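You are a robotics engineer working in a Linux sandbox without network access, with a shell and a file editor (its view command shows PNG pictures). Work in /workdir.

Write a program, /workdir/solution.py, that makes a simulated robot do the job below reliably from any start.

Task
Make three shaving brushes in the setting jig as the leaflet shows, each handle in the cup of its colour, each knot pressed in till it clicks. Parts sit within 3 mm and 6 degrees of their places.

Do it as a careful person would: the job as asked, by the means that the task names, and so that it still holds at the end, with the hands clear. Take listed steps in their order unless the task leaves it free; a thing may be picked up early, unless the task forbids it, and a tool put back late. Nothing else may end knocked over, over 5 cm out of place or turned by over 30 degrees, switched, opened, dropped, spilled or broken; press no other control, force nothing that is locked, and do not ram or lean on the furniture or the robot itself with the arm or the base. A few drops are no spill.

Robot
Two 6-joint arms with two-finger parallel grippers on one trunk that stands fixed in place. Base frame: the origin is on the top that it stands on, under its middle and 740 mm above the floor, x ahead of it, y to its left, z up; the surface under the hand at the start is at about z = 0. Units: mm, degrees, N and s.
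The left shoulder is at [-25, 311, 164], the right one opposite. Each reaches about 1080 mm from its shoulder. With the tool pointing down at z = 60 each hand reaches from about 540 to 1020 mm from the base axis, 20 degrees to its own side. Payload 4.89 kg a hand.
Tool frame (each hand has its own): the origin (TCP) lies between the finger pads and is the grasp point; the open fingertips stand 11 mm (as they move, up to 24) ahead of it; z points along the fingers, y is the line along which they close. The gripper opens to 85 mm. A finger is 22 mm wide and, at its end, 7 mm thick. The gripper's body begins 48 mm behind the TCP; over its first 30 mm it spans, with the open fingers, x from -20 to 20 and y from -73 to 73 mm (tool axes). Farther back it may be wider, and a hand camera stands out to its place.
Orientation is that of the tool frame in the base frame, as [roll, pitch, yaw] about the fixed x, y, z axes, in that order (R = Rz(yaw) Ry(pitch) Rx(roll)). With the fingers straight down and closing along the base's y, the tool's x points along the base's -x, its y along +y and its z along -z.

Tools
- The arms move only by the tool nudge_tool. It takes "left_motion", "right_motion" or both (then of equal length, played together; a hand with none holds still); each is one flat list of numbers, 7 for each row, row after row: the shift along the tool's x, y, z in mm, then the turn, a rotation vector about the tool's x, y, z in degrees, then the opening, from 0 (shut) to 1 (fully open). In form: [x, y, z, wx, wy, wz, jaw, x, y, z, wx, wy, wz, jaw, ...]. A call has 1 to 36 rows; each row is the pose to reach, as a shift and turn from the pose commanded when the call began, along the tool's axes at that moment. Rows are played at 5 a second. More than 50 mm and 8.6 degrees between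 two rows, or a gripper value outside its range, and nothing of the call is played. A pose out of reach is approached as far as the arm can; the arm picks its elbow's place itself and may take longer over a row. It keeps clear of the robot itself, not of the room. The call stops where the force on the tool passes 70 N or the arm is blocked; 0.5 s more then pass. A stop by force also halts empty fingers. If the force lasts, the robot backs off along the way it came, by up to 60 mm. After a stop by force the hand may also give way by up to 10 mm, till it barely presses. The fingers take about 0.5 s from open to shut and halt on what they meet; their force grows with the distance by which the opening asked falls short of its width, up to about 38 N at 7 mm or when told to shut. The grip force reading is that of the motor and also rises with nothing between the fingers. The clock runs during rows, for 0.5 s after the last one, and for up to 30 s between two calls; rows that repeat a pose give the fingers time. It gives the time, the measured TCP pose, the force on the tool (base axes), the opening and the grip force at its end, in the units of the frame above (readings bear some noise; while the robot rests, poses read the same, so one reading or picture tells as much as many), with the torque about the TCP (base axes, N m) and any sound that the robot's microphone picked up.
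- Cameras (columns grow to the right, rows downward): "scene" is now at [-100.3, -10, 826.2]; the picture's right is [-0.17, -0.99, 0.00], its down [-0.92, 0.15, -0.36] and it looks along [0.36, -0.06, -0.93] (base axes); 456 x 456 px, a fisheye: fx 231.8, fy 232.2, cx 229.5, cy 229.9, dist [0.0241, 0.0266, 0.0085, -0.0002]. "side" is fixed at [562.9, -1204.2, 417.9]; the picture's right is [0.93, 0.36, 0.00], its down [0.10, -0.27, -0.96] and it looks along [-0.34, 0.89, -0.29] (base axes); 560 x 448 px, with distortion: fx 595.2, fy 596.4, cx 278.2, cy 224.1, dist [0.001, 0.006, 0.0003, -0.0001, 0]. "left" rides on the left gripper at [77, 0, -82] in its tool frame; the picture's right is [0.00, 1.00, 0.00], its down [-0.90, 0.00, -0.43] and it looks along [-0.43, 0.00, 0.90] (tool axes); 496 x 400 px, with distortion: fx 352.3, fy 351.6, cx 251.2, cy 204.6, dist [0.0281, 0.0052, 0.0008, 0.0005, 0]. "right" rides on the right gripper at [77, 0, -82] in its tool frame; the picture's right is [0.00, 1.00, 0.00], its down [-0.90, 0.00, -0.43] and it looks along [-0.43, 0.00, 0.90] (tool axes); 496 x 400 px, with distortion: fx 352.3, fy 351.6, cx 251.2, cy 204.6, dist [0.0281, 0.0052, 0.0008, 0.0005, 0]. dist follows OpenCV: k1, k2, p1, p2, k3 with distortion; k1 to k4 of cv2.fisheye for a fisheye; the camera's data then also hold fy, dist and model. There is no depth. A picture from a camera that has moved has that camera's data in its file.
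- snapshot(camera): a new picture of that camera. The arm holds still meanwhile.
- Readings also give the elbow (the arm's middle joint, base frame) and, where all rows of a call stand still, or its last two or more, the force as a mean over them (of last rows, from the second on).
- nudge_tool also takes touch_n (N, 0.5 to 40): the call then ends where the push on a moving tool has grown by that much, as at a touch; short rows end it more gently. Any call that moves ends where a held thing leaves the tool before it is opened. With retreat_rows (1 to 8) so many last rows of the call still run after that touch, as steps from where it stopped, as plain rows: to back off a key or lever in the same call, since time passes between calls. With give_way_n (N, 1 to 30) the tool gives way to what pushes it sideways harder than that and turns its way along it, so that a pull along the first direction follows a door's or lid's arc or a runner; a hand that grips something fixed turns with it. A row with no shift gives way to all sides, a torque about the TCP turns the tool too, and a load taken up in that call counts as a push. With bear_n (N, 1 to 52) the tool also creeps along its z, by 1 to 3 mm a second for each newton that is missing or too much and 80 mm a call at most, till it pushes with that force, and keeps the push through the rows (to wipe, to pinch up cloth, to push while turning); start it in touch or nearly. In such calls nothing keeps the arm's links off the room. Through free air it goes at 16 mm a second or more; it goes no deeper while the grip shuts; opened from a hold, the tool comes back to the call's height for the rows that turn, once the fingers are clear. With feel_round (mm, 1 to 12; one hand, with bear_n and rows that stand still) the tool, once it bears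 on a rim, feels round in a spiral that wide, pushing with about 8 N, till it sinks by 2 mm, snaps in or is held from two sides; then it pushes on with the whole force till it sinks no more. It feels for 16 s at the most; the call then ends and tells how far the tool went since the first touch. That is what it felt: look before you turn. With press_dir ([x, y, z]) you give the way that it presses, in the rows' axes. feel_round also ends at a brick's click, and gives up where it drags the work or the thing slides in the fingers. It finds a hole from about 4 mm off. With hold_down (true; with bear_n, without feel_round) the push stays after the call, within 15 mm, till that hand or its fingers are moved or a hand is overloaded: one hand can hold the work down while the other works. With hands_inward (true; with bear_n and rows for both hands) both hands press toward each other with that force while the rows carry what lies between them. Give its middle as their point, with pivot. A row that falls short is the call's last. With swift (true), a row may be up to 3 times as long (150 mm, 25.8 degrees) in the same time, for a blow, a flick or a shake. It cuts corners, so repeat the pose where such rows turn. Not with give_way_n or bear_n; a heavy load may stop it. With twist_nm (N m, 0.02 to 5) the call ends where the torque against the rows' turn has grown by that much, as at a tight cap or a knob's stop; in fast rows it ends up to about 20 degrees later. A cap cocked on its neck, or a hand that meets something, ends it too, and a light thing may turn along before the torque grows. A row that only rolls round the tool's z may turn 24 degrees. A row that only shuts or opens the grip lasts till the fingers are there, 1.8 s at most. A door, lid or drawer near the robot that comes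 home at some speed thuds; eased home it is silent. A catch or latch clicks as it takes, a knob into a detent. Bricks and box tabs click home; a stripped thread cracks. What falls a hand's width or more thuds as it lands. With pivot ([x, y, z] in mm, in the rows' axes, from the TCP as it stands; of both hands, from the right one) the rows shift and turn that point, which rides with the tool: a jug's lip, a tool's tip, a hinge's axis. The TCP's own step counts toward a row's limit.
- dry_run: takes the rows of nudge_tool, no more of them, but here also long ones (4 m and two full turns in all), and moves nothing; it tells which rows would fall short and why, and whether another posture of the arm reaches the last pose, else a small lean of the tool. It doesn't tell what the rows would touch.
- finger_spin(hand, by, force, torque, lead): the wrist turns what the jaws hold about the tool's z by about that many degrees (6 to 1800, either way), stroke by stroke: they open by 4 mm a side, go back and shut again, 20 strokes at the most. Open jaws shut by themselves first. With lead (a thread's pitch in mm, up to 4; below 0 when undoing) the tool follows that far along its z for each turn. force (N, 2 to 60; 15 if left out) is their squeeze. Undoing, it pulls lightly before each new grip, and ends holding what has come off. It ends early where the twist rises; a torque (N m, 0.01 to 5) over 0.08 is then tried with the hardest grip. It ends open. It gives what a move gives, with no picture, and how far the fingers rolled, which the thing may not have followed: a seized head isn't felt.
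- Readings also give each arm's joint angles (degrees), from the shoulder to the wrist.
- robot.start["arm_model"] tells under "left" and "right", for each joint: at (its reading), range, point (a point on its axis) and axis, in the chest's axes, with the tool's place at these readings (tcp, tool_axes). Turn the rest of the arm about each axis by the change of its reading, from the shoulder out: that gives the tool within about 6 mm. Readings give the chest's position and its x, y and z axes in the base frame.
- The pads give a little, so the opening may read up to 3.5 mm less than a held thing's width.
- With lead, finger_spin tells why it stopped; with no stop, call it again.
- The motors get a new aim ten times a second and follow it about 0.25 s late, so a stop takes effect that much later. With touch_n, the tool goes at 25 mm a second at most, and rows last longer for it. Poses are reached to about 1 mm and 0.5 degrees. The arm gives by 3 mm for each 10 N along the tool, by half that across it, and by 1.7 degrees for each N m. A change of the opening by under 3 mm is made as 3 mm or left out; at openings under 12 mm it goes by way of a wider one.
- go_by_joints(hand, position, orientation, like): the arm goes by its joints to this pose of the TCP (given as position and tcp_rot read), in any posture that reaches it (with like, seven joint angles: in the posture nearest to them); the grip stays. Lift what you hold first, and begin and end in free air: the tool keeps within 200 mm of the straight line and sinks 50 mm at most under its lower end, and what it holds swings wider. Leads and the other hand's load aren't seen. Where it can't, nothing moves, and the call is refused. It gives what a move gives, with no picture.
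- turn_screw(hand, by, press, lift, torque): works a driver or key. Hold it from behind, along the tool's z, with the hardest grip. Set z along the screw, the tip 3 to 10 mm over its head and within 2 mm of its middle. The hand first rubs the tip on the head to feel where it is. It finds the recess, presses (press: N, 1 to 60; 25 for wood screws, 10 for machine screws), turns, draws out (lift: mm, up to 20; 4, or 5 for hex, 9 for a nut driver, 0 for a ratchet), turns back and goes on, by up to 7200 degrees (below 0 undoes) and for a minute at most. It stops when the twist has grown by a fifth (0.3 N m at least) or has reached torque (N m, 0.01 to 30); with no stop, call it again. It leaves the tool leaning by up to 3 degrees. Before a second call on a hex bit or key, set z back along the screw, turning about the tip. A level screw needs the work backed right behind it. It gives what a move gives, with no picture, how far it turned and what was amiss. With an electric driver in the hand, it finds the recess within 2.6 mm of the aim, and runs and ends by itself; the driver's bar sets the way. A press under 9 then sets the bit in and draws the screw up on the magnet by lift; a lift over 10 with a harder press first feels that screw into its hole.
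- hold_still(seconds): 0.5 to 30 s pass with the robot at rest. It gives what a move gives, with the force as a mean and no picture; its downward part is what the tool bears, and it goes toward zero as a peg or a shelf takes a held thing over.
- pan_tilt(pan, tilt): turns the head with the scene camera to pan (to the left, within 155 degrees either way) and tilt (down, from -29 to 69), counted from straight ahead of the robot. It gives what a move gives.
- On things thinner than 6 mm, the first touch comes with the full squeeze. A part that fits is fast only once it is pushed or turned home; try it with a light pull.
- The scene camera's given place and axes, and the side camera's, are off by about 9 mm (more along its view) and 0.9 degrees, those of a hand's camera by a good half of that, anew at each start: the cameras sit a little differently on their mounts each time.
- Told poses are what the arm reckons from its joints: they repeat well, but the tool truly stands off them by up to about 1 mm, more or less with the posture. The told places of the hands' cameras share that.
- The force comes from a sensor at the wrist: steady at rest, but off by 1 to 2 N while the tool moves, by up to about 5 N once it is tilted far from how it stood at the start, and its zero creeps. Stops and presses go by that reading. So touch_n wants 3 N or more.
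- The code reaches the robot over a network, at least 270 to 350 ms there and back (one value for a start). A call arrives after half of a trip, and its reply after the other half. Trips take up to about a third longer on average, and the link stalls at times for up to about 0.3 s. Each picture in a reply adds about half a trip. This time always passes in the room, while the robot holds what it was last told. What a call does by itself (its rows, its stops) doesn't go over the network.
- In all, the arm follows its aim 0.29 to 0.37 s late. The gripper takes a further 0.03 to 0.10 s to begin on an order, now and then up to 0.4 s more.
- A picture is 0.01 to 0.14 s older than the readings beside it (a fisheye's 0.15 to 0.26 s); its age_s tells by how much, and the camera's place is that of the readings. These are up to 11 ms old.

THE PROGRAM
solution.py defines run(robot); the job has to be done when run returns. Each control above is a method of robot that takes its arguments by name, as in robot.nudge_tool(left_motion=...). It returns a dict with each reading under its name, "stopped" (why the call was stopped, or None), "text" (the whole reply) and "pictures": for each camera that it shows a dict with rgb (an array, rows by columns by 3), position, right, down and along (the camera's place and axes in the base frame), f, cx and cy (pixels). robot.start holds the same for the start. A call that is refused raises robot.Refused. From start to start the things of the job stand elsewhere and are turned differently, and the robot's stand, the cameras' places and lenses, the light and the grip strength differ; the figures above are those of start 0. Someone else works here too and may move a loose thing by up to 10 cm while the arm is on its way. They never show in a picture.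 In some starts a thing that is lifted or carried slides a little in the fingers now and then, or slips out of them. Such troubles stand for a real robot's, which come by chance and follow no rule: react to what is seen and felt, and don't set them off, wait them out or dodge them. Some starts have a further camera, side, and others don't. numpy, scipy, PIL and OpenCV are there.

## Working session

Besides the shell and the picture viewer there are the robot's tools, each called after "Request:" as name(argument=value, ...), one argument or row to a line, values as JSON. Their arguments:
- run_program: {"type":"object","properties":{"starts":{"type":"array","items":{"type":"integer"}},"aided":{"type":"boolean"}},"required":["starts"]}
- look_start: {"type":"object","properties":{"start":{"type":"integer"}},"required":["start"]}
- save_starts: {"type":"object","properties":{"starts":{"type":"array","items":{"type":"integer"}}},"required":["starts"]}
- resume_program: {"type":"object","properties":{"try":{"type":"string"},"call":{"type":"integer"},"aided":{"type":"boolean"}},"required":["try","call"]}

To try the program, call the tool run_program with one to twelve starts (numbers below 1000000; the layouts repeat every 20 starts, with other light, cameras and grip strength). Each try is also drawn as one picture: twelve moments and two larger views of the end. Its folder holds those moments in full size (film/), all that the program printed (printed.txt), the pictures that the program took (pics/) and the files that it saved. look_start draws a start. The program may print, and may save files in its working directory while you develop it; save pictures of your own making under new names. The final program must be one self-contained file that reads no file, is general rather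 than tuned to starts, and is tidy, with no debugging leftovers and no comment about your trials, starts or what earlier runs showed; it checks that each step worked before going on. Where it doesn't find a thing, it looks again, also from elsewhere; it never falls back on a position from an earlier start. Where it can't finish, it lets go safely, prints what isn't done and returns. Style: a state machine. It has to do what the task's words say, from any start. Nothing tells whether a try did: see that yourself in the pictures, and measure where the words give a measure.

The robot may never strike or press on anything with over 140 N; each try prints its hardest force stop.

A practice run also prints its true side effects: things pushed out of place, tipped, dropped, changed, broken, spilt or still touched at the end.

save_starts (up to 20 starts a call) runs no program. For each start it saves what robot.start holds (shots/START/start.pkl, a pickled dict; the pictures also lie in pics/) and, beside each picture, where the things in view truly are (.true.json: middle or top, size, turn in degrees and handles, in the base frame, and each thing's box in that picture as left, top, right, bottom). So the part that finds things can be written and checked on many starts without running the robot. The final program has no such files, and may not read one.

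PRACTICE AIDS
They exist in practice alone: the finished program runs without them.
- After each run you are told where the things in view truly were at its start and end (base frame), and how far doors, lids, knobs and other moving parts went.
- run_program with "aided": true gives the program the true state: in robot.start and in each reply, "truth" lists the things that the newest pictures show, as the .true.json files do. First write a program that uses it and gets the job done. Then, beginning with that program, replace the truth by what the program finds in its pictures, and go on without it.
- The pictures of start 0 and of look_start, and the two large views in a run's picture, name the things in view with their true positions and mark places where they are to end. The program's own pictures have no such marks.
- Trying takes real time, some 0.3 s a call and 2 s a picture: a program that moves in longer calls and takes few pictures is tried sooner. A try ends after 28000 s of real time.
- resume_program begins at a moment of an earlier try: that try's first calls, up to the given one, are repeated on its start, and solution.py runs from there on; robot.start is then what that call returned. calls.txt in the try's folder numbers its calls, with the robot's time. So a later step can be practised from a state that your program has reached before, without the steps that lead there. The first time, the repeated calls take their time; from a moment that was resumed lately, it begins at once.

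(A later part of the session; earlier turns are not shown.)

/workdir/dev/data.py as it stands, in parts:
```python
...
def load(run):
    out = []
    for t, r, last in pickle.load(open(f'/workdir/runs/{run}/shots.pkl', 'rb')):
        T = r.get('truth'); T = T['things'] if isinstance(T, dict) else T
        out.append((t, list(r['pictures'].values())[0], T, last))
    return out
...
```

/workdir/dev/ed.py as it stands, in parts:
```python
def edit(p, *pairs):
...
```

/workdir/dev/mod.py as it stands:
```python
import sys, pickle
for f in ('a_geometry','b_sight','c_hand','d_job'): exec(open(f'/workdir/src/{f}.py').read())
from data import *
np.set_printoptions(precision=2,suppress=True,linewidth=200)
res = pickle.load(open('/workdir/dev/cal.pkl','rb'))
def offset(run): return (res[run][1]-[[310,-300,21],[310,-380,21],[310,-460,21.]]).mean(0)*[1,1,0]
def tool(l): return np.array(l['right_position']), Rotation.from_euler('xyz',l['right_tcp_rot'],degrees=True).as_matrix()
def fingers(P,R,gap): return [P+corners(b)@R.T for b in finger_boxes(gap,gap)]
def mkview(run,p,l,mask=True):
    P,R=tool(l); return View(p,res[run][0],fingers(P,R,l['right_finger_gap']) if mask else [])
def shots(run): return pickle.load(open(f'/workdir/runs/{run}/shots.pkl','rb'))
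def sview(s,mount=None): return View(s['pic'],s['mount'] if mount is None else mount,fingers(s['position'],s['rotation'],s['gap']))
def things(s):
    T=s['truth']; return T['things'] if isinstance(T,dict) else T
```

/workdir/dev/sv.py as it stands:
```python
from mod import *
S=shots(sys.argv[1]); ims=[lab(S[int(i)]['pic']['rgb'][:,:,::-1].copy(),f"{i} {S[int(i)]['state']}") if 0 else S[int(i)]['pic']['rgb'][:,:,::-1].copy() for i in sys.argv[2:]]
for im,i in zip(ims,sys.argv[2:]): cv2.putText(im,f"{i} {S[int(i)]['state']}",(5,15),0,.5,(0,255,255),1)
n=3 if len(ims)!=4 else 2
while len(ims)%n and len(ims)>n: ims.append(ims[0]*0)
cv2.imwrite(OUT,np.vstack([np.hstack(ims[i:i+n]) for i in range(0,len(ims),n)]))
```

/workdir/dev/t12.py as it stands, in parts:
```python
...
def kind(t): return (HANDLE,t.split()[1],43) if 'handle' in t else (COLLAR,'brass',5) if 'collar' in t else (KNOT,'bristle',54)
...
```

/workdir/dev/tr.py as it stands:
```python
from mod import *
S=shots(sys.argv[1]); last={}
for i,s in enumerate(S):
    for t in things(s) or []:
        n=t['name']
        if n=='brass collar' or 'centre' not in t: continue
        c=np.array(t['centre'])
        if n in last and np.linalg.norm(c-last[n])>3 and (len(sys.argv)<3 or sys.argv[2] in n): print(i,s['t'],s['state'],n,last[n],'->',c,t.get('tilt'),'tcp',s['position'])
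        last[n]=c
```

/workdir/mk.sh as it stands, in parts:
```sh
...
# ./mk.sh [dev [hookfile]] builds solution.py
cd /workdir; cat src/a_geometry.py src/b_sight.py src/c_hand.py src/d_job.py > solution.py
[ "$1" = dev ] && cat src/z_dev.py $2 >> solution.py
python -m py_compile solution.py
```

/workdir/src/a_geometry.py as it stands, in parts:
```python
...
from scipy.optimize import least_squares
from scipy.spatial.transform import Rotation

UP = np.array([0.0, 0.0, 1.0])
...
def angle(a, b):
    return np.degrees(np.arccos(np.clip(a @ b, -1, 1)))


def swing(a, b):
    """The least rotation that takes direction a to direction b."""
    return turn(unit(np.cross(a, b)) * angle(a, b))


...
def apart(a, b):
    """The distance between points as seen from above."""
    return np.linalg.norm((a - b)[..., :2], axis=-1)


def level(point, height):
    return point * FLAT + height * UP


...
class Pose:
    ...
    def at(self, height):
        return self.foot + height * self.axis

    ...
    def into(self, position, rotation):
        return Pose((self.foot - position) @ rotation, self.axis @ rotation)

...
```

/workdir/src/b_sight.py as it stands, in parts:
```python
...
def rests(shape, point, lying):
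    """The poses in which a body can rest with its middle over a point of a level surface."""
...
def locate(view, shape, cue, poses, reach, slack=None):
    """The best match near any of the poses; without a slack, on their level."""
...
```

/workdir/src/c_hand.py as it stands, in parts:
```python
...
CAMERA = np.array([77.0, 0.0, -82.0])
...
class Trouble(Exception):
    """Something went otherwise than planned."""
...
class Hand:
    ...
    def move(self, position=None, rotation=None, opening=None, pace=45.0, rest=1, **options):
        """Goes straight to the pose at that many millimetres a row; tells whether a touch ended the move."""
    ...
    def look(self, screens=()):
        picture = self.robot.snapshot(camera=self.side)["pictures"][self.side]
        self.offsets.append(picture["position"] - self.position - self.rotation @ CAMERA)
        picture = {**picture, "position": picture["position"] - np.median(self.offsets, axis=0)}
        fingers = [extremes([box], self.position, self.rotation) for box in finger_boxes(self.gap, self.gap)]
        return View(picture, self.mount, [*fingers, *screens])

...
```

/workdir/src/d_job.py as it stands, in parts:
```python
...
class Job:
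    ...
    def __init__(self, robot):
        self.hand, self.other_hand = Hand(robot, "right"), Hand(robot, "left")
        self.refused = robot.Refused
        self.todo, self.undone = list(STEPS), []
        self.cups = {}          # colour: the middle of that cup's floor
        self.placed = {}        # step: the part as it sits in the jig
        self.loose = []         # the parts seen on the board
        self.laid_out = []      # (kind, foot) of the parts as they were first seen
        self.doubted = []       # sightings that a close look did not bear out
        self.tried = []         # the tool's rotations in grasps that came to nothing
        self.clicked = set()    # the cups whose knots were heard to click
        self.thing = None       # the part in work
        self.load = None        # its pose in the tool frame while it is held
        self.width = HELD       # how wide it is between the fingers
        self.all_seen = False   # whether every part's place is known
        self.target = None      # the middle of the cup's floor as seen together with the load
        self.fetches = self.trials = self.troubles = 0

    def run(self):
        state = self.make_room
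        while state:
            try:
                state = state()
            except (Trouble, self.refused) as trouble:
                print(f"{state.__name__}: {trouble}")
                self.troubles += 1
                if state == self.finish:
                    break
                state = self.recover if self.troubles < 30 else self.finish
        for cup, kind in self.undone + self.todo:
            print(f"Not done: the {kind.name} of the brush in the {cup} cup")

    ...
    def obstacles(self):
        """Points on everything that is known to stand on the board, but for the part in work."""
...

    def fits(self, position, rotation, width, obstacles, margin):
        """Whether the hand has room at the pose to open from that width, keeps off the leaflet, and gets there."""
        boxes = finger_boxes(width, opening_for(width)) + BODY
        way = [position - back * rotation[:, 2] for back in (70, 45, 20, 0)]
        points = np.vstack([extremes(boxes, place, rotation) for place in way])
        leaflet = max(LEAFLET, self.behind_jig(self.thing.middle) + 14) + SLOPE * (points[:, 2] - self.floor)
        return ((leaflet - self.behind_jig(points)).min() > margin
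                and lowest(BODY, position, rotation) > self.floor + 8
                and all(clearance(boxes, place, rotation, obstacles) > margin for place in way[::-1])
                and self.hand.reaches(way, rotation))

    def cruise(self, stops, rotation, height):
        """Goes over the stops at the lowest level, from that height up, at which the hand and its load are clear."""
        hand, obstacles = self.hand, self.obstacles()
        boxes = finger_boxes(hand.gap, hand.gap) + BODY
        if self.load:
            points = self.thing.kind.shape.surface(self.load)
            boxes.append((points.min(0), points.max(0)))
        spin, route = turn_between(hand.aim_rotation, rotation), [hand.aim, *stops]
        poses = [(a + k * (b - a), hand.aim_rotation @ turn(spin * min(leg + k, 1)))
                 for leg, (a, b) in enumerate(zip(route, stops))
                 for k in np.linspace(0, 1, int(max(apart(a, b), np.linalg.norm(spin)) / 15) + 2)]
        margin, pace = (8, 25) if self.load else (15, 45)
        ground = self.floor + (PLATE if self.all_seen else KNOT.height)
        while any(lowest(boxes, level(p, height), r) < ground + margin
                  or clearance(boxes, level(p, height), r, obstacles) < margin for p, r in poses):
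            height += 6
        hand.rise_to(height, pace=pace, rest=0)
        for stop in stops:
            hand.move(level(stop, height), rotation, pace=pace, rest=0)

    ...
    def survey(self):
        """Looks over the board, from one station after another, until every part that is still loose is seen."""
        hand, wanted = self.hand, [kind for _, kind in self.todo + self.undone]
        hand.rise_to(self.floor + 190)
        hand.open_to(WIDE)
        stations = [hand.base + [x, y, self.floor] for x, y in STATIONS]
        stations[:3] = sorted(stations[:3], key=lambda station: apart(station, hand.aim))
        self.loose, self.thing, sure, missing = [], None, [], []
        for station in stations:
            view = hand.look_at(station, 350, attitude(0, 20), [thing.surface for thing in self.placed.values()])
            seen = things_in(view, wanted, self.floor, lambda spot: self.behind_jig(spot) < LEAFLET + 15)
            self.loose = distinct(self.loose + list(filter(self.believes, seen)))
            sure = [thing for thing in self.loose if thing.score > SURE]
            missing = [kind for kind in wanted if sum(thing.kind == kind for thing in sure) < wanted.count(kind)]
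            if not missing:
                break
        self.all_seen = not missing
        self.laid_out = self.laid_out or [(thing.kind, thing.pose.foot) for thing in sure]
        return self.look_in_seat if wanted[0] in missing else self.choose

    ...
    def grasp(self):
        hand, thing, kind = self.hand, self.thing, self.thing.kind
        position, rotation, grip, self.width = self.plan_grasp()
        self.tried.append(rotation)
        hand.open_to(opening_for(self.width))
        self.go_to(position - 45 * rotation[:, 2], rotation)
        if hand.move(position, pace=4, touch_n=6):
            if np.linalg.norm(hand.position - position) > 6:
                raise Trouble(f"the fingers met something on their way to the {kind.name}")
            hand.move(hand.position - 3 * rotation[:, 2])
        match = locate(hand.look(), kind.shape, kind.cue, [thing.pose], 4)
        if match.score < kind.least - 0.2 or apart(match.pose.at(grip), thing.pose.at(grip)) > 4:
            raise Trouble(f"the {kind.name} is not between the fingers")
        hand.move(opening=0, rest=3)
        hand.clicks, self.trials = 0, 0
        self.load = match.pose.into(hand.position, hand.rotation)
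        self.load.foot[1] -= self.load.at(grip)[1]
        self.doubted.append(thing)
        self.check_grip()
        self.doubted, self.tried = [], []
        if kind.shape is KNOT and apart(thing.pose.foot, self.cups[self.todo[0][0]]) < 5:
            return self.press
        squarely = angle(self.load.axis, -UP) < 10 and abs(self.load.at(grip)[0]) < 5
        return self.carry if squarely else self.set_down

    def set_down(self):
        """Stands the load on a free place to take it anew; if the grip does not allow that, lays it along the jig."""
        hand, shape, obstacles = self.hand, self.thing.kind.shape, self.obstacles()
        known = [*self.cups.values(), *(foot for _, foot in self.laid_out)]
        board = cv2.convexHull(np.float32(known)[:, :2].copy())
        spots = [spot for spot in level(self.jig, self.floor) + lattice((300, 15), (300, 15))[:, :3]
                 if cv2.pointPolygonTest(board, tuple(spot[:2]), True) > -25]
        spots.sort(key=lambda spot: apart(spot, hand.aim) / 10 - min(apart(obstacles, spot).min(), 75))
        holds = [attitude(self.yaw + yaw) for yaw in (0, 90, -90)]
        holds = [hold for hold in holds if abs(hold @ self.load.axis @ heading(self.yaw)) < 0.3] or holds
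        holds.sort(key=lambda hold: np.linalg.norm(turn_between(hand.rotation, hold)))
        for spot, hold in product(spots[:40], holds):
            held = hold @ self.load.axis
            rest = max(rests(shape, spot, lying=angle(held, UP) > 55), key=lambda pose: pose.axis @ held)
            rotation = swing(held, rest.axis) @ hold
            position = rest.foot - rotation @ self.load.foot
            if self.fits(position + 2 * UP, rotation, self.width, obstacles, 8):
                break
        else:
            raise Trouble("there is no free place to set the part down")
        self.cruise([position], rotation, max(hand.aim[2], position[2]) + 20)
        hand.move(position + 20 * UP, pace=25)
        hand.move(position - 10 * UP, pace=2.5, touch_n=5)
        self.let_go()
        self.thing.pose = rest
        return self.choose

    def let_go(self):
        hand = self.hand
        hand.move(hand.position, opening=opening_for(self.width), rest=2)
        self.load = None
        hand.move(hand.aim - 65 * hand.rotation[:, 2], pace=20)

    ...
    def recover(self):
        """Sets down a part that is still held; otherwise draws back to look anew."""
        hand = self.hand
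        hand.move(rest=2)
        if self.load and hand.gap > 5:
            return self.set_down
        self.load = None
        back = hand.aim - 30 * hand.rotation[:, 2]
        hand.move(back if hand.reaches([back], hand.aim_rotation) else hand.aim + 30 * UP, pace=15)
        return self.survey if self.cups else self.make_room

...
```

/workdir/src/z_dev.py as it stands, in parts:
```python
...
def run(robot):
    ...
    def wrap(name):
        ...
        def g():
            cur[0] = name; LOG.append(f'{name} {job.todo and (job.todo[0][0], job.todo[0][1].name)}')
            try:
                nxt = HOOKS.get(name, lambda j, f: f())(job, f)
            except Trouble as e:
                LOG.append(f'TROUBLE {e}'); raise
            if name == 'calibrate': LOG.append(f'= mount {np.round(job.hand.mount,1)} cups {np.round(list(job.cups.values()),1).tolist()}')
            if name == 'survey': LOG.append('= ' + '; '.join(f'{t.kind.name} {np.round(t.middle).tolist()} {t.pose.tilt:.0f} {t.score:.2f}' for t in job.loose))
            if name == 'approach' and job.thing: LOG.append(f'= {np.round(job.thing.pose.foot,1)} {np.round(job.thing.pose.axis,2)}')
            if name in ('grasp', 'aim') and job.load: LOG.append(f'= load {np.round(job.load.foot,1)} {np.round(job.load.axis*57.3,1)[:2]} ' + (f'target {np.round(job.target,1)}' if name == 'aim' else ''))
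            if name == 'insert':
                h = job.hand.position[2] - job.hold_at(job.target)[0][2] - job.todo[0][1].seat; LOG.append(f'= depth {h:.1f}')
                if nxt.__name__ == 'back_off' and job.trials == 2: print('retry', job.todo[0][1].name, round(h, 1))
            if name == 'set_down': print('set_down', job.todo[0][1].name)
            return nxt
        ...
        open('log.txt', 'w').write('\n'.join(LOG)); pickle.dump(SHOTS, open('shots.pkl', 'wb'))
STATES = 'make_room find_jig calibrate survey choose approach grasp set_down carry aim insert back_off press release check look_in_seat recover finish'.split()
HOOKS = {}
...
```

```bash
cd /workdir/dev && n=$(grep -n "no room" ../runs/014_start2/log.txt | head -1 | cut -d: -f1); sed -n "1,$((n))p" ../runs/014_start2/log.txt | grep "^= [a-z]* [a-z\[]" | tail -1; python sv.py 014_start2 79 80 81 82 114 115; n=$(grep -n "left the tool" ../runs/014_start2/log.txt | head -1 | cut -d: -f1); sed -n "$((n-8)),$((n+75))p" ../runs/014_start2/log.txt | grep -v "^  t=.*gap=[0-9.]*  $" | cut -c1-170
```

```text
= collar [362.0, -379.0, 14.0] 0 2.62; collar [390.0, -105.0, 14.0] 0 2.59; black knot [250.0, -595.0, 42.0] 0 2.36; brown knot [390.0, -595.0, 42.0] 0 2.32; white knot [320.0, -595.0, 42.0] 0 1.92; white knot [355.0, -354.0, 25.0] 81 1.38
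  SNAP 25
  ~ locate [ 319.6 -179.5    9.4] tilt 0 e 0.85 m 0.68
= load [ 0.8 -0.1 43.3] [-0.2  0.1] 
carry ('green', 'green handle')
  t=197.6 n=9 p=[362.2, -324.9, 76.3] r=[180.0, 0.1, -180.0] F=[-0.7, 0.1, -0.1] gap=0.0 stopped in row 4 (right hand): the held thing left the tool; the commanded pose i
TROUBLE stopped in row 4 (right hand): the held thing left the tool; the commanded pose is now the measured one
recover ('green', 'green handle')
  dry every row is in reach
survey ('green', 'green handle')
  SNAP 26
  SNAP 27
= collar [320.0, -105.0, 14.0] 0 2.63; collar [390.0, -105.0, 14.0] 0 2.59; collar [250.0, -105.0, 14.0] 0 2.52; brown knot [390.0, -595.0, 42.0] 0 2.25; black knot [250.
choose ('green', 'green handle')
approach ('green', 'green handle')
  SNAP 28
  SNAP 29
  ~ triangulate [ 491.1 -181.6   26.8] tilt 91 e 0.58 m 0.77
  ~ triangulate [ 491.1 -181.6   26.8] tilt 91 e 0.58 m 0.77
= [ 491.1 -181.6   26.8] [ 0.19 -0.98 -0.01]
grasp ('green', 'green handle')
  dry every row is in reach
  SNAP 30
  ~ locate [ 490.6 -181.6   26.8] tilt 91 e 0.59 m 0.76
= load [ 0.4 27.5 16.5] [  0.7 -57.3] 
set_down ('green', 'green handle')
  dry every row is in reach
  t=245.9 n=13 p=[401.1, -199.8, 44.0] r=[-179.6, -0.2, 170.8] F=[-0.1, 0.2, 1.5] gap=54.7 TOUCH 
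choose ('green', 'green handle')
approach ('green', 'green handle')
  SNAP 31
  SNAP 32
  ~ triangulate [ 407.2 -172.7   26.9] tilt 90 e 0.68 m 0.76
  ~ triangulate [ 407.2 -172.7   26.9] tilt 90 e 0.68 m 0.76
= [ 407.2 -172.7   26.9] [-0.16 -0.99 -0.  ]
grasp ('green', 'green handle')
  dry every row is in reach
  SNAP 33
  ~ locate [ 407.9 -172.7   26.9] tilt 90 e 0.68 m 0.76
= load [30.4  0.1 42.8] [-40.6  -0.1] 
set_down ('green', 'green handle')
  dry every row is in reach
  t=275.8 n=3 p=[398.5, -223.8, 98.7] r=[179.8, -45.0, 81.3] F=[-0.6, 0.1, -1.2] gap=0.0 stopped in row 3 (right hand): the held thing left the tool; the commanded pose i
TROUBLE stopped in row 3 (right hand): the held thing left the tool; the commanded pose is now the measured one
recover ('green', 'green handle')
  dry every row is in reach
survey ('green', 'green handle')
```

View /workdir/v/a.png

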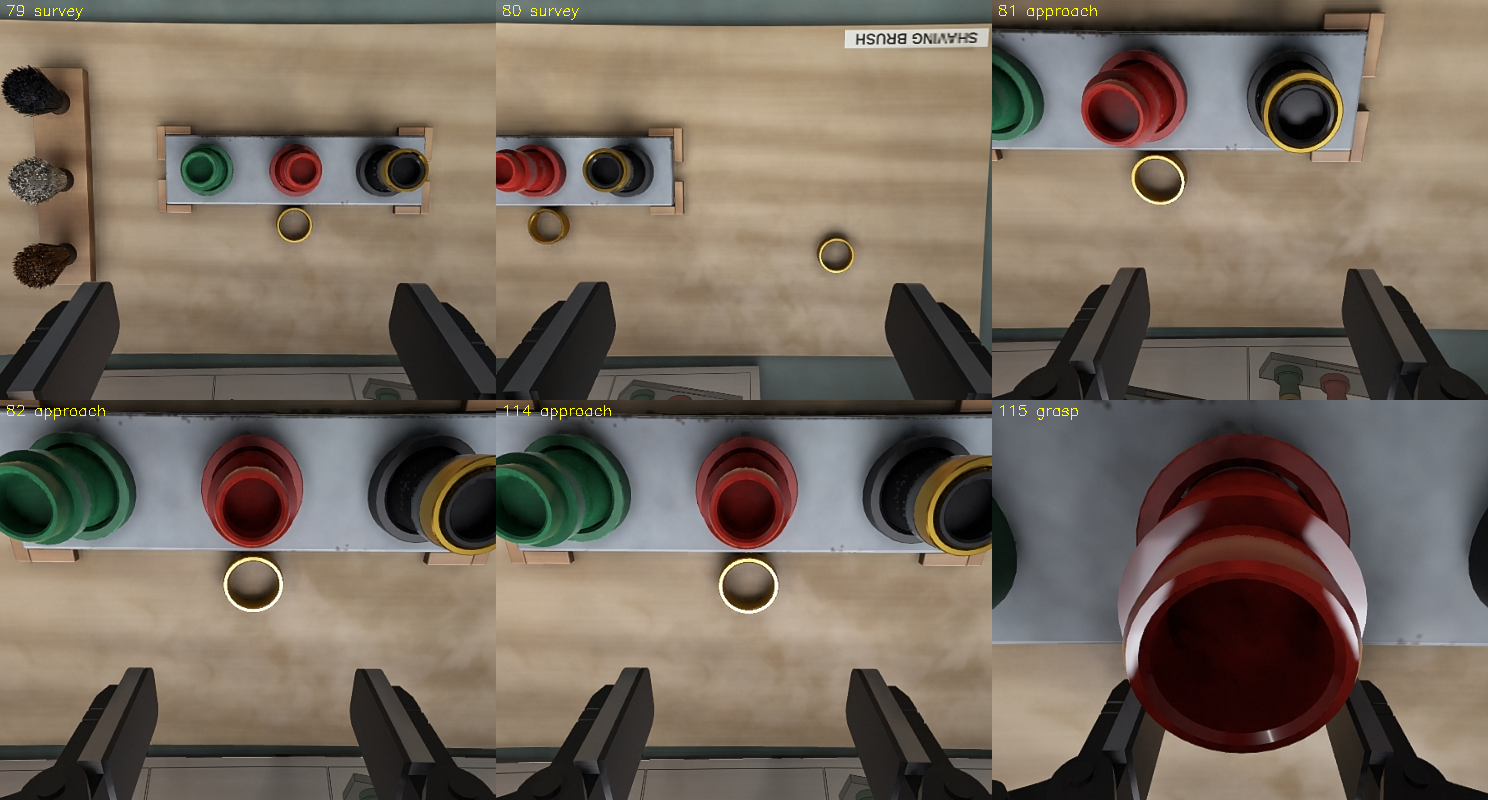

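```bash
cd /workdir/dev && python - <<'E'
from ed import edit
edit('a_geometry.py',
("from scipy.spatial.transform import Rotation","from scipy.spatial.distance import cdist\nfrom scipy.spatial.transform import Rotation"))
edit('d_job.py',
("""        self.all_seen = not missing
""","""        self.all_seen = not missing
        self.loose = [thing for thing in self.loose if thing in sure or thing.kind.cue in {kind.cue for kind in missing}]
"""),
("""        match = locate(hand.look(), kind.shape, kind.cue, [thing.pose], 4)
        if match.score < kind.least - 0.2 or apart(match.pose.at(grip), thing.pose.at(grip)) > 4:
            raise Trouble(f"the {kind.name} is not between the fingers")
        hand.move(opening=0, rest=3)
        hand.clicks, self.trials = 0, 0
        self.load = match.pose.into(hand.position, hand.rotation)
""","""        if self.in_sight():
            match = locate(hand.look(), kind.shape, kind.cue, [thing.pose], 4)
            if match.score < kind.least - 0.2 or apart(match.pose.at(grip), thing.pose.at(grip)) > 4:
                raise Trouble(f"the {kind.name} is not between the fingers")
            thing.pose = match.pose
        hand.move(opening=0, rest=3)
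        hand.clicks, self.trials = 0, 0
        self.load = thing.pose.into(hand.position, hand.rotation)
"""),
("""    def fits(""",'''    def in_sight(self):
        """Whether nothing stands between the hand's camera and the part in work."""
        line = np.linspace(self.thing.middle, self.hand.position + self.hand.rotation @ CAMERA, 30)
        return cdist(line[8:], self.obstacles()).min() > 10

    def fits('''),
("""        for spot, hold in product(spots[:40], holds):
            held = hold @ self.load.axis
            rest = max(rests(shape, spot, lying=angle(held, UP) > 55), key=lambda pose: pose.axis @ held)
            rotation = swing(held, rest.axis) @ hold
            position = rest.foot - rotation @ self.load.foot
            if self.fits(position + 2 * UP, rotation, self.width, obstacles, 8):
""","""        for lying, spot, hold in product((False, True), spots[:40], holds):
            held = hold @ self.load.axis
            rest = max(rests(shape, spot, lying), key=lambda pose: pose.axis @ held)
            rotation = swing(held, rest.axis) @ hold
            position = rest.foot - rotation @ self.load.foot
            if angle(held, rest.axis) < 60 and self.fits(position + 2 * UP, rotation, self.width, obstacles, 8):
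"""),
("""            raise Trouble("there is no free place to set the part down")
""","""            return self.put_down
"""),
("""    def let_go(self):""",'''    def put_down(self):
        """Lowers the load onto whatever is under it."""
        self.hand.move(level(self.hand.aim, self.floor), pace=3, touch_n=5)
        self.let_go()
        return self.survey

    def let_go(self):'''),
("""        if self.load:
            self.hand.move(level(self.hand.aim, self.floor), pace=3, touch_n=5)
            self.let_go()
""","""        if self.load:
            self.put_down()
"""),
("""            return self.set_down
        self.load = None
""","""            return self.put_down if self.troubled == self.set_down else self.set_down
        self.load = None
"""),
("""                self.troubles += 1
""","""                self.troubled, self.troubles = state, self.troubles + 1
"""),
("""        self.fetches = self.trials""","""        self.troubled = None    # the state in which the last trouble arose
        self.fetches = self.trials"""),
)
edit('z_dev.py',("set_down carry","set_down put_down carry"),("if name == 'set_down': print('set_down',","if name in ('set_down', 'put_down'): print(name,"))
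E
cd .. && ./mk.sh dev dev/hook_drop2.py; n=$(grep -n "left the tool" runs/014_start2/log.txt | head -1 | cut -d: -f1); sed -n "$((n-7)),$((n))p" runs/014_start2/log.txt | cut -c1-140; cd dev; python tr.py 014_start2 "green handle" | cut -c1-150; python sv.py 014_start2 26 27 33
```

```text
  SNAP 25
  ~ locate [ 319.6 -179.5    9.4] tilt 0 e 0.85 m 0.68
  t=192.3 n=4 p=[320.2, -179.3, 52.7] r=[179.9, 0.2, 180.0] F=[-0.2, -0.3, 0.1] gap=33.6  
= load [ 0.8 -0.1 43.3] [-0.2  0.1] 
carry ('green', 'green handle')
  t=193.5 n=1 p=[319.7, -179.4, 76.4] r=[179.9, 0.2, 180.0] F=[-0.7, -0.2, -0.5] gap=33.6  
  t=196.0 n=4 p=[363.1, -246.4, 82.5] r=[178.2, -0.1, 179.9] F=[-2.9, 13.3, 16.3] gap=27.6  
  t=197.6 n=9 p=[362.2, -324.9, 76.3] r=[180.0, 0.1, -180.0] F=[-0.7, 0.1, -0.1] gap=0.0 stopped in row 4 (right hand): the held thing left 
26 206.8 survey green handle [ 320. -180.   37.] -> [ 497. -209.   26.] 91 tcp [ 355.7 -419.9  253.9]
31 255.3 approach green handle [ 497. -209.   26.] -> [ 403. -200.   26.] 90 tcp [ 429.4 -245.3  151.6]
34 287.3 survey green handle [ 403. -200.   26.] -> [ 404. -194.   37.] 0 tcp [ 356.8 -189.5  254.6]
39 326.9 aim green handle [ 404. -194.   37.] -> [ 362. -459.   68.] 1 tcp [ 361.9 -459.5   88.8]
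40 343.7 survey green handle [ 362. -459.   68.] -> [ 310. -460.   49.] 0 tcp [ 356.3 -420.3  254.4]
```

Request:
run_program(
  starts=[2,4,13,15,17,18,19,1],
  aided=true,
)

```text
start 2: the program ran to its end; ended at 896 s after 550 calls; force stops 0; side effects: none; picture: runs/015_start2/film.png
truly, at the start (base frame, mm): black handle middle [390.0, -180.0, 37.0], turned -90.0 degrees; brass collar middle [250.0, -105.0, 14.0], turned -90.0 degrees; red handle middle [250.0, -180.0, 37.0], turned -90.0 degrees; brass collar middle [320.0, -105.0, 14.0], turned -90.0 degrees; green handle middle [320.0, -180.0, 37.0], turned -90.0 degrees; brass collar middle [390.0, -105.0, 14.0], turned -90.0 degrees; white bristle knot middle [320.0, -595.0, 42.0], turned -90.0 degrees; brown bristle knot middle [390.0, -595.0, 42.0], turned -90.0 degrees; black bristle knot middle [250.0, -595.0, 42.0], turned -90.0 degrees; setting jig middle [310.0, -380.0, 21.0], turned -90.0 degrees; shaving brush kit board middle [335.0, -380.0, 11.0], turned -90.0 degrees; leaflet middle [607.0, -386.0, 133.0], turned -89.0 degrees
truly, at the end (base frame, mm): black handle middle [310.0, -300.0, 49.0], turned -89.0 degrees; brass collar middle [311.0, -460.0, 70.0], turned -89.0 degrees; red handle middle [309.0, -380.0, 49.0], turned -90.0 degrees; brass collar middle [309.0, -300.0, 70.0], turned -88.0 degrees; green handle middle [311.0, -460.0, 49.0], turned -89.0 degrees; brass collar middle [309.0, -381.0, 70.0], turned -83.0 degrees; white bristle knot middle [310.0, -300.0, 98.0], turned -86.0 degrees; brown bristle knot middle [492.0, -337.0, 23.0], turned 144.0 degrees; black bristle knot middle [311.0, -460.0, 98.0], turned -75.0 degrees; setting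 jig middle [310.0, -380.0, 21.0], turned -90.0 degrees; shaving brush kit board middle [335.0, -380.0, 11.0], turned -90.0 degrees; leaflet middle [607.0, -386.0, 133.0], turned -89.0 degrees
DROP green handle descent 3
insert: the held thing left the tool
grasp: the fingers met something on their way to the collar
DROP collar lateral 0
insert: the held thing left the tool
DROP brown knot lateral 2
insert: the held thing left the tool
grasp: there is no room to take the brown knot
grasp: there is no room to take the brown knot
grasp: there is no room to take the brown knot
grasp: there is no room to take the brown knot
grasp: there is no room to take the brown knot
grasp: there is no room to take the brown knot
grasp: there is no room to take the brown knot
grasp: there is no room to take the brown knot
grasp: there is no room to take the brown knot
grasp: there is no room to take the brown knot
grasp: there is no room to take the brown knot
Not done: the brown knot of the brush in the red cup

start 4: the program ran to its end; ended at 814 s after 477 calls; force stops 0; side effects: none; picture: runs/015_start4/film.png
truly, at the start (base frame, mm): black handle middle [390.0, -180.0, 37.0], turned -90.0 degrees; brass collar middle [250.0, -105.0, 14.0], turned -90.0 degrees; red handle middle [250.0, -180.0, 37.0], turned -90.0 degrees; brass collar middle [320.0, -105.0, 14.0], turned -90.0 degrees; green handle middle [320.0, -180.0, 37.0], turned -90.0 degrees; brass collar middle [390.0, -105.0, 14.0], turned -90.0 degrees; white bristle knot middle [320.0, -595.0, 42.0], turned -90.0 degrees; brown bristle knot middle [390.0, -595.0, 42.0], turned -90.0 degrees; black bristle knot middle [250.0, -595.0, 42.0], turned -90.0 degrees; blue work t-shirt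 middle [107.0, -1003.0, 44.0], its own corners (two of the hem, then the upper outer ends) [[116.0, -1097.0, 3.0], [89.0, -993.0, 2.0], [236.0, -1084.0, 12.0], [48.0, -1072.0, 1.0]], the middle of its top edge [140.0, -893.0, 5.0], 12% lying open; leaflet middle [613.0, -359.0, 133.0], turned -89.0 degrees
truly, at the end (base frame, mm): black handle middle [309.0, -300.0, 49.0], turned -90.0 degrees; brass collar middle [309.0, -380.0, 70.0], turned -90.0 degrees; red handle middle [310.0, -380.0, 49.0], turned 0.0 degrees; brass collar middle [309.0, -300.0, 70.0], turned -90.0 degrees; green handle middle [310.0, -461.0, 49.0], turned -90.0 degrees; brass collar middle [310.0, -461.0, 70.0], turned -124.0 degrees; white bristle knot middle [309.0, -300.0, 98.0], turned -85.0 degrees; brown bristle knot middle [310.0, -380.0, 98.0], turned -90.0 degrees; black bristle knot middle [310.0, -461.0, 98.0], turned -90.0 degrees; setting jig middle [310.0, -380.0, 21.0], turned -90.0 degrees; shaving brush kit board middle [335.0, -380.0, 11.0], turned -90.0 degrees; leaflet middle [613.0, -359.0, 133.0], turned -89.0 degrees
DROP red handle lateral 1
insert: the held thing left the tool
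set_down red handle
grasp: the collar is not between the fingers
DROP collar lateral 2
insert: the held thing left the tool
DROP white knot carry 1
carry: the held thing left the tool
set_down white knot
set_down white knot

start 13: the program ran to its end; ended at 755 s after 455 calls; force stops 0; side effects: none; picture: runs/015_start13/film.png
truly, at the start (base frame, mm): black handle middle [390.0, -180.0, 37.0], turned -90.0 degrees; brass collar middle [250.0, -105.0, 14.0], turned -90.0 degrees; red handle middle [250.0, -180.0, 37.0], turned -90.0 degrees; brass collar middle [320.0, -105.0, 14.0], turned -90.0 degrees; green handle middle [320.0, -180.0, 37.0], turned -90.0 degrees; brass collar middle [390.0, -105.0, 14.0], turned -90.0 degrees; white bristle knot middle [320.0, -595.0, 42.0], turned -90.0 degrees; brown bristle knot middle [390.0, -595.0, 42.0], turned -90.0 degrees; black bristle knot middle [250.0, -595.0, 42.0], turned -90.0 degrees; setting jig middle [310.0, -380.0, 21.0], turned -90.0 degrees; shaving brush kit board middle [335.0, -380.0, 11.0], turned -90.0 degrees; leaflet middle [612.0, -361.0, 133.0], turned -88.0 degrees
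truly, at the end (base frame, mm): black handle middle [309.0, -300.0, 49.0], turned 6.0 degrees; brass collar middle [310.0, -460.0, 70.0], turned -89.0 degrees; red handle middle [309.0, -380.0, 49.0], turned -134.0 degrees; brass collar middle [309.0, -380.0, 70.0], turned -89.0 degrees; green handle middle [310.0, -460.0, 49.0], turned -91.0 degrees; brass collar middle [309.0, -300.0, 70.0], turned -88.0 degrees; white bristle knot middle [309.0, -300.0, 98.0], turned -89.0 degrees; brown bristle knot middle [309.0, -380.0, 98.0], turned -90.0 degrees; black bristle knot middle [310.0, -460.0, 98.0], turned -22.0 degrees; setting jig middle [310.0, -380.0, 21.0], turned -90.0 degrees; shaving brush kit board middle [335.0, -380.0, 11.0], turned -90.0 degrees; leaflet middle [612.0, -361.0, 133.0], turned -88.0 degrees
DROP black handle carry 1
carry: the held thing left the tool
set_down black handle
approach: the red handle is no longer where it was seen
DROP collar lateral 2
insert: the held thing left the tool
DROP black knot lateral 1
insert: the held thing left the tool
set_down black knot

start 15: the program ran to its end; ended at 651 s after 395 calls; force stops 0; side effects: none; picture: runs/015_start15/film.png
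truly, at the start (base frame, mm): black handle middle [390.0, -180.0, 37.0], turned -90.0 degrees; brass collar middle [250.0, -105.0, 14.0], turned -90.0 degrees; red handle middle [250.0, -180.0, 37.0], turned -90.0 degrees; brass collar middle [320.0, -105.0, 14.0], turned -90.0 degrees; green handle middle [320.0, -180.0, 37.0], turned -90.0 degrees; brass collar middle [390.0, -105.0, 14.0], turned -90.0 degrees; white bristle knot middle [320.0, -595.0, 42.0], turned -90.0 degrees; brown bristle knot middle [390.0, -595.0, 42.0], turned -90.0 degrees; black bristle knot middle [250.0, -595.0, 42.0], turned -90.0 degrees; blue work t-shirt middle [107.0, -1003.0, 44.0], its own corners (two of the hem, then the upper outer ends) [[116.0, -1097.0, 3.0], [89.0, -993.0, 2.0], [236.0, -1084.0, 12.0], [48.0, -1072.0, 1.0]], the middle of its top edge [140.0, -893.0, 5.0], 12% lying open
truly, at the end (base frame, mm): black handle middle [310.0, -300.0, 49.0], turned -89.0 degrees; brass collar middle [309.0, -461.0, 70.0], turned -85.0 degrees; red handle middle [310.0, -380.0, 49.0], turned -90.0 degrees; brass collar middle [310.0, -300.0, 70.0], turned -89.0 degrees; green handle middle [309.0, -460.0, 49.0], turned -177.0 degrees; brass collar middle [310.0, -380.0, 70.0], turned -90.0 degrees; white bristle knot middle [310.0, -300.0, 98.0], turned -90.0 degrees; brown bristle knot middle [310.0, -380.0, 98.0], turned -89.0 degrees; black bristle knot middle [309.0, -460.0, 98.0], turned -91.0 degrees; setting jig middle [310.0, -380.0, 21.0], turned -90.0 degrees; shaving brush kit board middle [335.0, -380.0, 11.0], turned -90.0 degrees; leaflet middle [608.0, -359.0, 133.0], turned -88.0 degrees
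DROP green handle lateral 2
insert: the held thing left the tool
set_down green handle
DROP collar carry 3
carry: the held thing left the tool

start 17: the program ran to its end; ended at 712 s after 415 calls; force stops 0; side effects: none; picture: runs/015_start17/film.png
truly, at the start (base frame, mm): black handle middle [390.0, -180.0, 37.0], turned -90.0 degrees; brass collar middle [250.0, -105.0, 14.0], turned -90.0 degrees; red handle middle [250.0, -180.0, 37.0], turned -90.0 degrees; brass collar middle [320.0, -105.0, 14.0], turned -90.0 degrees; green handle middle [320.0, -180.0, 37.0], turned -90.0 degrees; brass collar middle [390.0, -105.0, 14.0], turned -90.0 degrees; white bristle knot middle [320.0, -595.0, 42.0], turned -90.0 degrees; brown bristle knot middle [390.0, -595.0, 42.0], turned -90.0 degrees; black bristle knot middle [250.0, -595.0, 42.0], turned -90.0 degrees; blue work t-shirt middle [107.0, -1003.0, 44.0], its own corners (two of the hem, then the upper outer ends) [[116.0, -1097.0, 3.0], [89.0, -993.0, 2.0], [236.0, -1084.0, 12.0], [48.0, -1072.0, 1.0]], the middle of its top edge [140.0, -893.0, 5.0], 12% lying open
truly, at the end (base frame, mm): black handle middle [311.0, -300.0, 49.0], turned -90.0 degrees; brass collar middle [310.0, -461.0, 70.0], turned -82.0 degrees; red handle middle [310.0, -380.0, 49.0], turned -90.0 degrees; brass collar middle [311.0, -301.0, 70.0], turned -88.0 degrees; green handle middle [310.0, -461.0, 49.0], turned -90.0 degrees; brass collar middle [311.0, -380.0, 70.0], turned -89.0 degrees; white bristle knot middle [311.0, -300.0, 98.0], turned -90.0 degrees; brown bristle knot middle [310.0, -380.0, 98.0], turned -120.0 degrees; black bristle knot middle [310.0, -461.0, 98.0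], turned -90.0 degrees; setting jig middle [310.0, -380.0, 21.0], turned -90.0 degrees; shaving brush kit board middle [335.0, -380.0, 11.0], turned -90.0 degrees; leaflet middle [600.0, -380.0, 133.0], turned -90.0 degrees
DROP collar lateral 0
insert: the held thing left the tool
set_down collar
DROP brown knot lateral 1
insert: the held thing left the tool
insert: the arm fell 11 mm short
set_down brown knot

start 18: the program ran to its end; ended at 820 s after 505 calls; force stops 0; side effects: none; picture: runs/015_start18/film.png
truly, at the start (base frame, mm): black handle middle [390.0, -180.0, 37.0], turned -90.0 degrees; brass collar middle [250.0, -105.0, 14.0], turned -90.0 degrees; red handle middle [250.0, -180.0, 37.0], turned -90.0 degrees; brass collar middle [320.0, -105.0, 14.0], turned -90.0 degrees; green handle middle [320.0, -180.0, 37.0], turned -90.0 degrees; brass collar middle [390.0, -105.0, 14.0], turned -90.0 degrees; white bristle knot middle [320.0, -595.0, 42.0], turned -90.0 degrees; brown bristle knot middle [390.0, -595.0, 42.0], turned -90.0 degrees; black bristle knot middle [250.0, -595.0, 42.0], turned -90.0 degrees; setting jig middle [310.0, -380.0, 21.0], turned -90.0 degrees; shaving brush kit board middle [335.0, -380.0, 11.0], turned -90.0 degrees; leaflet middle [600.0, -380.0, 133.0], turned -90.0 degrees
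truly, at the end (base frame, mm): black handle middle [309.0, -300.0, 49.0], turned -90.0 degrees; brass collar middle [308.0, -461.0, 70.0], turned -90.0 degrees; red handle middle [310.0, -380.0, 49.0], turned -90.0 degrees; brass collar middle [309.0, -381.0, 70.0], turned -86.0 degrees; green handle middle [308.0, -460.0, 49.0], turned 168.0 degrees; brass collar middle [309.0, -299.0, 70.0], turned -90.0 degrees; white bristle knot middle [360.0, -434.0, 24.0], turned -124.0 degrees; brown bristle knot middle [310.0, -380.0, 98.0], turned -90.0 degrees; black bristle knot middle [308.0, -460.0, 98.0], turned -90.0 degrees; setting jig middle [309.0, -380.0, 21.0], turned -90.0 degrees; shaving brush kit board middle [335.0, -380.0, 11.0], turned -90.0 degrees; leaflet middle [600.0, -380.0, 133.0], turned -90.0 degrees
DROP green handle lateral 1
insert: the held thing left the tool
set_down green handle
DROP collar lateral 2
insert: the held thing left the tool
DROP white knot carry 2
carry: the held thing left the tool
grasp: the white knot is not between the fingers
grasp: there is no room to take the white knot
grasp: the white knot is not in the grip
recover: stopped in row 4 (right hand): the held thing left the tool; the commanded pose is now the measured one
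Not done: the white knot of the brush in the black cup

start 19: the program ran to its end; ended at 711 s after 421 calls; force stops 0; side effects: none; picture: runs/015_start19/film.png
truly, at the start (base frame, mm): black handle middle [390.0, -180.0, 37.0], turned -90.0 degrees; brass collar middle [250.0, -105.0, 14.0], turned -90.0 degrees; red handle middle [250.0, -180.0, 37.0], turned -90.0 degrees; brass collar middle [320.0, -105.0, 14.0], turned -90.0 degrees; green handle middle [320.0, -180.0, 37.0], turned -90.0 degrees; brass collar middle [390.0, -105.0, 14.0], turned -90.0 degrees; white bristle knot middle [320.0, -595.0, 42.0], turned -90.0 degrees; brown bristle knot middle [390.0, -595.0, 42.0], turned -90.0 degrees; black bristle knot middle [250.0, -595.0, 42.0], turned -90.0 degrees; blue work t-shirt middle [107.0, -1003.0, 44.0], its own corners (two of the hem, then the upper outer ends) [[116.0, -1097.0, 3.0], [89.0, -993.0, 2.0], [236.0, -1084.0, 12.0], [48.0, -1072.0, 1.0]], the middle of its top edge [140.0, -893.0, 5.0], 12% lying open; leaflet middle [600.0, -380.0, 133.0], turned -90.0 degrees
truly, at the end (base frame, mm): black handle middle [309.0, -300.0, 49.0], turned -90.0 degrees; brass collar middle [310.0, -461.0, 70.0], turned -103.0 degrees; red handle middle [310.0, -381.0, 49.0], turned -90.0 degrees; brass collar middle [310.0, -381.0, 70.0], turned -90.0 degrees; green handle middle [310.0, -461.0, 49.0], turned -179.0 degrees; brass collar middle [309.0, -301.0, 70.0], turned -90.0 degrees; white bristle knot middle [309.0, -300.0, 98.0], turned -90.0 degrees; brown bristle knot middle [310.0, -381.0, 98.0], turned -90.0 degrees; black bristle knot middle [310.0, -461.0, 98.0], turned -90.0 degrees; setting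 jig middle [310.0, -380.0, 21.0], turned -90.0 degrees; shaving brush kit board middle [335.0, -380.0, 11.0], turned -90.0 degrees; leaflet middle [600.0, -380.0, 133.0], turned -90.0 degrees
DROP green handle lateral 1
insert: the held thing left the tool
set_down green handle
DROP collar lateral 1
insert: the held thing left the tool
grasp: the brown knot is not between the fingers
DROP brown knot lateral 0
insert: the held thing left the tool

start 1: the program ran to its end; ended at 858 s after 486 calls; force stops 0; side effects: none; picture: runs/015_start1/film.png
truly, at the start (base frame, mm): black handle middle [390.0, -180.0, 37.0], turned -90.0 degrees; brass collar middle [250.0, -105.0, 14.0], turned -90.0 degrees; red handle middle [250.0, -180.0, 37.0], turned -90.0 degrees; brass collar middle [320.0, -105.0, 14.0], turned -90.0 degrees; green handle middle [320.0, -180.0, 37.0], turned -90.0 degrees; brass collar middle [390.0, -105.0, 14.0], turned -90.0 degrees; white bristle knot middle [320.0, -595.0, 42.0], turned -90.0 degrees; brown bristle knot middle [390.0, -595.0, 42.0], turned -90.0 degrees; black bristle knot middle [250.0, -595.0, 42.0], turned -90.0 degrees; setting jig middle [310.0, -380.0, 21.0], turned -90.0 degrees; shaving brush kit board middle [335.0, -380.0, 11.0], turned -90.0 degrees; leaflet middle [613.0, -387.0, 133.0], turned -89.0 degrees
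truly, at the end (base frame, mm): black handle middle [310.0, -301.0, 49.0], turned -90.0 degrees; brass collar middle [310.0, -460.0, 70.0], turned -90.0 degrees; red handle middle [311.0, -380.0, 49.0], turned -89.0 degrees; brass collar middle [310.0, -380.0, 70.0], turned -88.0 degrees; green handle middle [310.0, -460.0, 49.0], turned -89.0 degrees; brass collar middle [310.0, -301.0, 70.0], turned -90.0 degrees; white bristle knot middle [310.0, -301.0, 100.0], turned -90.0 degrees; brown bristle knot middle [311.0, -380.0, 98.0], turned -90.0 degrees; black bristle knot middle [310.0, -460.0, 98.0], turned -120.0 degrees; setting jig middle [310.0, -380.0, 21.0], turned -90.0 degrees; shaving brush kit board middle [335.0, -380.0, 11.0], turned -90.0 degrees; leaflet middle [613.0, -387.0, 133.0], turned -89.0 degrees
DROP green handle descent 1
insert: the held thing left the tool
DROP collar descent 5
insert: the held thing left the tool
DROP white knot descent 3
insert: the held thing left the tool
grasp: the fingers met something on their way to the white knot
grasp: the fingers met something on their way to the white knot
Not done: the white knot of the brush in the black cup
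```

```bash
cd /workdir/dev && cat > lg.sh <<'E'
#!/bin/bash
# lg.sh RUN pattern before after [nth] [all]
f=/workdir/runs/$1/log.txt; n=$(grep -n "$2" $f | sed -n "${5:-1}p" | cut -d: -f1)
sed -n "$((n-$3)),$((n+$4))p" $f | { if [ -z "$6" ]; then grep -v "^  t=.*gap=[0-9.]*  $\|  dry every"; else cat; fi; } | sed "s/ ('.*//; s/; the commanded.*//" | cut -c1-${W:-200} | uniq
E
chmod +x lg.sh; ./lg.sh 015_start1 "met something" 32 95; echo; ./lg.sh 015_start17 "fell 11" 14 3 1 all
```

```text
  SNAP 70
= black knot [251.0, -594.0, 43.0] 0 2.40; brown knot [390.0, -594.0, 43.0] 0 2.31; white knot [188.0, 7.0, 25.0] 81 1.54
choose
approach
  SNAP 71
  SNAP 72
  ~ triangulate [185.8 -26.4   7.7] tilt 78 e 0.47 m 0.17
  ~ triangulate [186.8 -26.3   6.4] tilt 81 e 0.51 m 0.15
= [185.8 -26.4   7.7] [0.01 0.98 0.21]
choose
approach
  SNAP 73
  SNAP 74
  ~ triangulate [185.3 -24.3   7.5] tilt 77 e 0.50 m 0.14
  ~ triangulate [188.8 -35.1   4.5] tilt 82 e 0.50 m 0.22
= [185.3 -24.3   7.5] [0.03 0.98 0.22]
grasp
  t=545.6 n=13 p=[187.3, 42.8, 32.0] r=[179.6, -45.1, -91.2] F=[1.7, -1.3, -0.3] gap=52.5 TOUCH 
TROUBLE the fingers met something on their way to the white knot
recover
survey
  SNAP 75
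  SNAP 76
  SNAP 77
  SNAP 78
  SNAP 79
  SNAP 80
  SNAP 81
  SNAP 82
  SNAP 83
= black knot [251.0, -594.0, 43.0] 0 2.46; brown knot [390.0, -594.0, 43.0] 0 2.25; white knot [185.0, -1.0, 25.0] 81 1.43; white knot [186.0, -63.0, 25.0] 81 1.40; white knot [170.0, -972.0, 25.0] 81
look_in_seat
  SNAP 84
  ~ locate [ 310.  -299.9   65.9] tilt 0 e 0.40 m 0.52
choose
approach
  SNAP 85
  SNAP 86
  ~ triangulate [186.   27.3   6.4] tilt 77 e 0.43 m 0.17
  ~ triangulate [185.5 -26.9   7.4] tilt 77 e 0.49 m 0.17
= [185.5 -26.9   7.4] [0.02 0.98 0.22]
choose
approach
  SNAP 87
  SNAP 88
  ~ triangulate [185.1 -24.4   8.7] tilt 80 e 0.47 m 0.16
  ~ triangulate [187.2 -36.2   8.1] tilt 83 e 0.50 m 0.23
= [187.2 -36.2   8.1] [-0.18  0.98  0.12]
choose
approach
  SNAP 89
  SNAP 90
  ~ triangulate [188.6 -44.9   4.6] tilt 90 e 0.44 m 0.17
= [188.6 -44.9   4.6] [-0.17  0.99 -0.  ]
choose
approach
  SNAP 91
  SNAP 92
  ~ triangulate [199.7 -39.5 -10.9] tilt 93 e 0.47 m 0.23
= [199.7 -39.5 -10.9] [-0.22  0.97 -0.05]
choose
approach
  SNAP 93
  SNAP 94
  ~ triangulate [193.  -42.3   4.2] tilt 94 e 0.43 m 0.20
  ~ triangulate [191.4 -44.4   4.3] tilt 94 e 0.48 m 0.19
= [193.  -42.3   4.2] [-0.22  0.97 -0.06]
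choose
approach

  t=572.8 n=4 p=[353.2, -380.3, 68.1] r=[-180.0, 15.9, -149.9] F=[-0.8, -0.2, 0.3] gap=35.7  
= load [ 2.7 -0.8 57.2] [-2.5  0.8] 
carry
  t=574.0 n=1 p=[353.4, -380.7, 92.1] r=[-180.0, 15.9, -149.9] F=[-0.9, -0.2, -0.5] gap=35.7  
  t=576.1 n=5 p=[361.2, -380.5, 91.6] r=[179.3, 2.6, -179.9] F=[-0.5, 0.2, -0.6] gap=35.7  
  t=577.3 n=1 p=[362.3, -379.6, 91.7] r=[179.3, 2.6, -179.9] F=[-0.6, 0.0, -0.5] gap=35.7  
  t=579.1 n=4 p=[361.8, -379.4, 145.5] r=[179.3, 2.6, -179.9] F=[-0.5, 0.2, -0.5] gap=35.7  
aim
  SNAP 64
= load [15.1  0.4 55.1] [-15.5  -0. ] target [ 308.9 -379.2   21.5]
insert
  t=581.7 n=4 p=[308.7, -379.5, 145.4] r=[179.8, 15.6, 179.9] F=[-0.3, 0.0, -0.4] gap=35.7  
  t=583.2 n=2 p=[308.8, -379.7, 141.2] r=[179.7, 15.6, 179.9] F=[-0.5, 0.3, -0.3] gap=35.7  
  t=586.5 n=15 p=[308.9, -380.0, 125.5] r=[179.8, 15.6, 179.9] F=[-0.8, 0.2, 0.6] gap=35.7  
TROUBLE the arm fell 11 mm short
recover
  t=588.1 n=3 p=[308.9, -380.0, 125.5] r=[179.8, 15.6, 179.9] F=[-0.6, 0.1, 0.3] gap=35.7  
set_down
```

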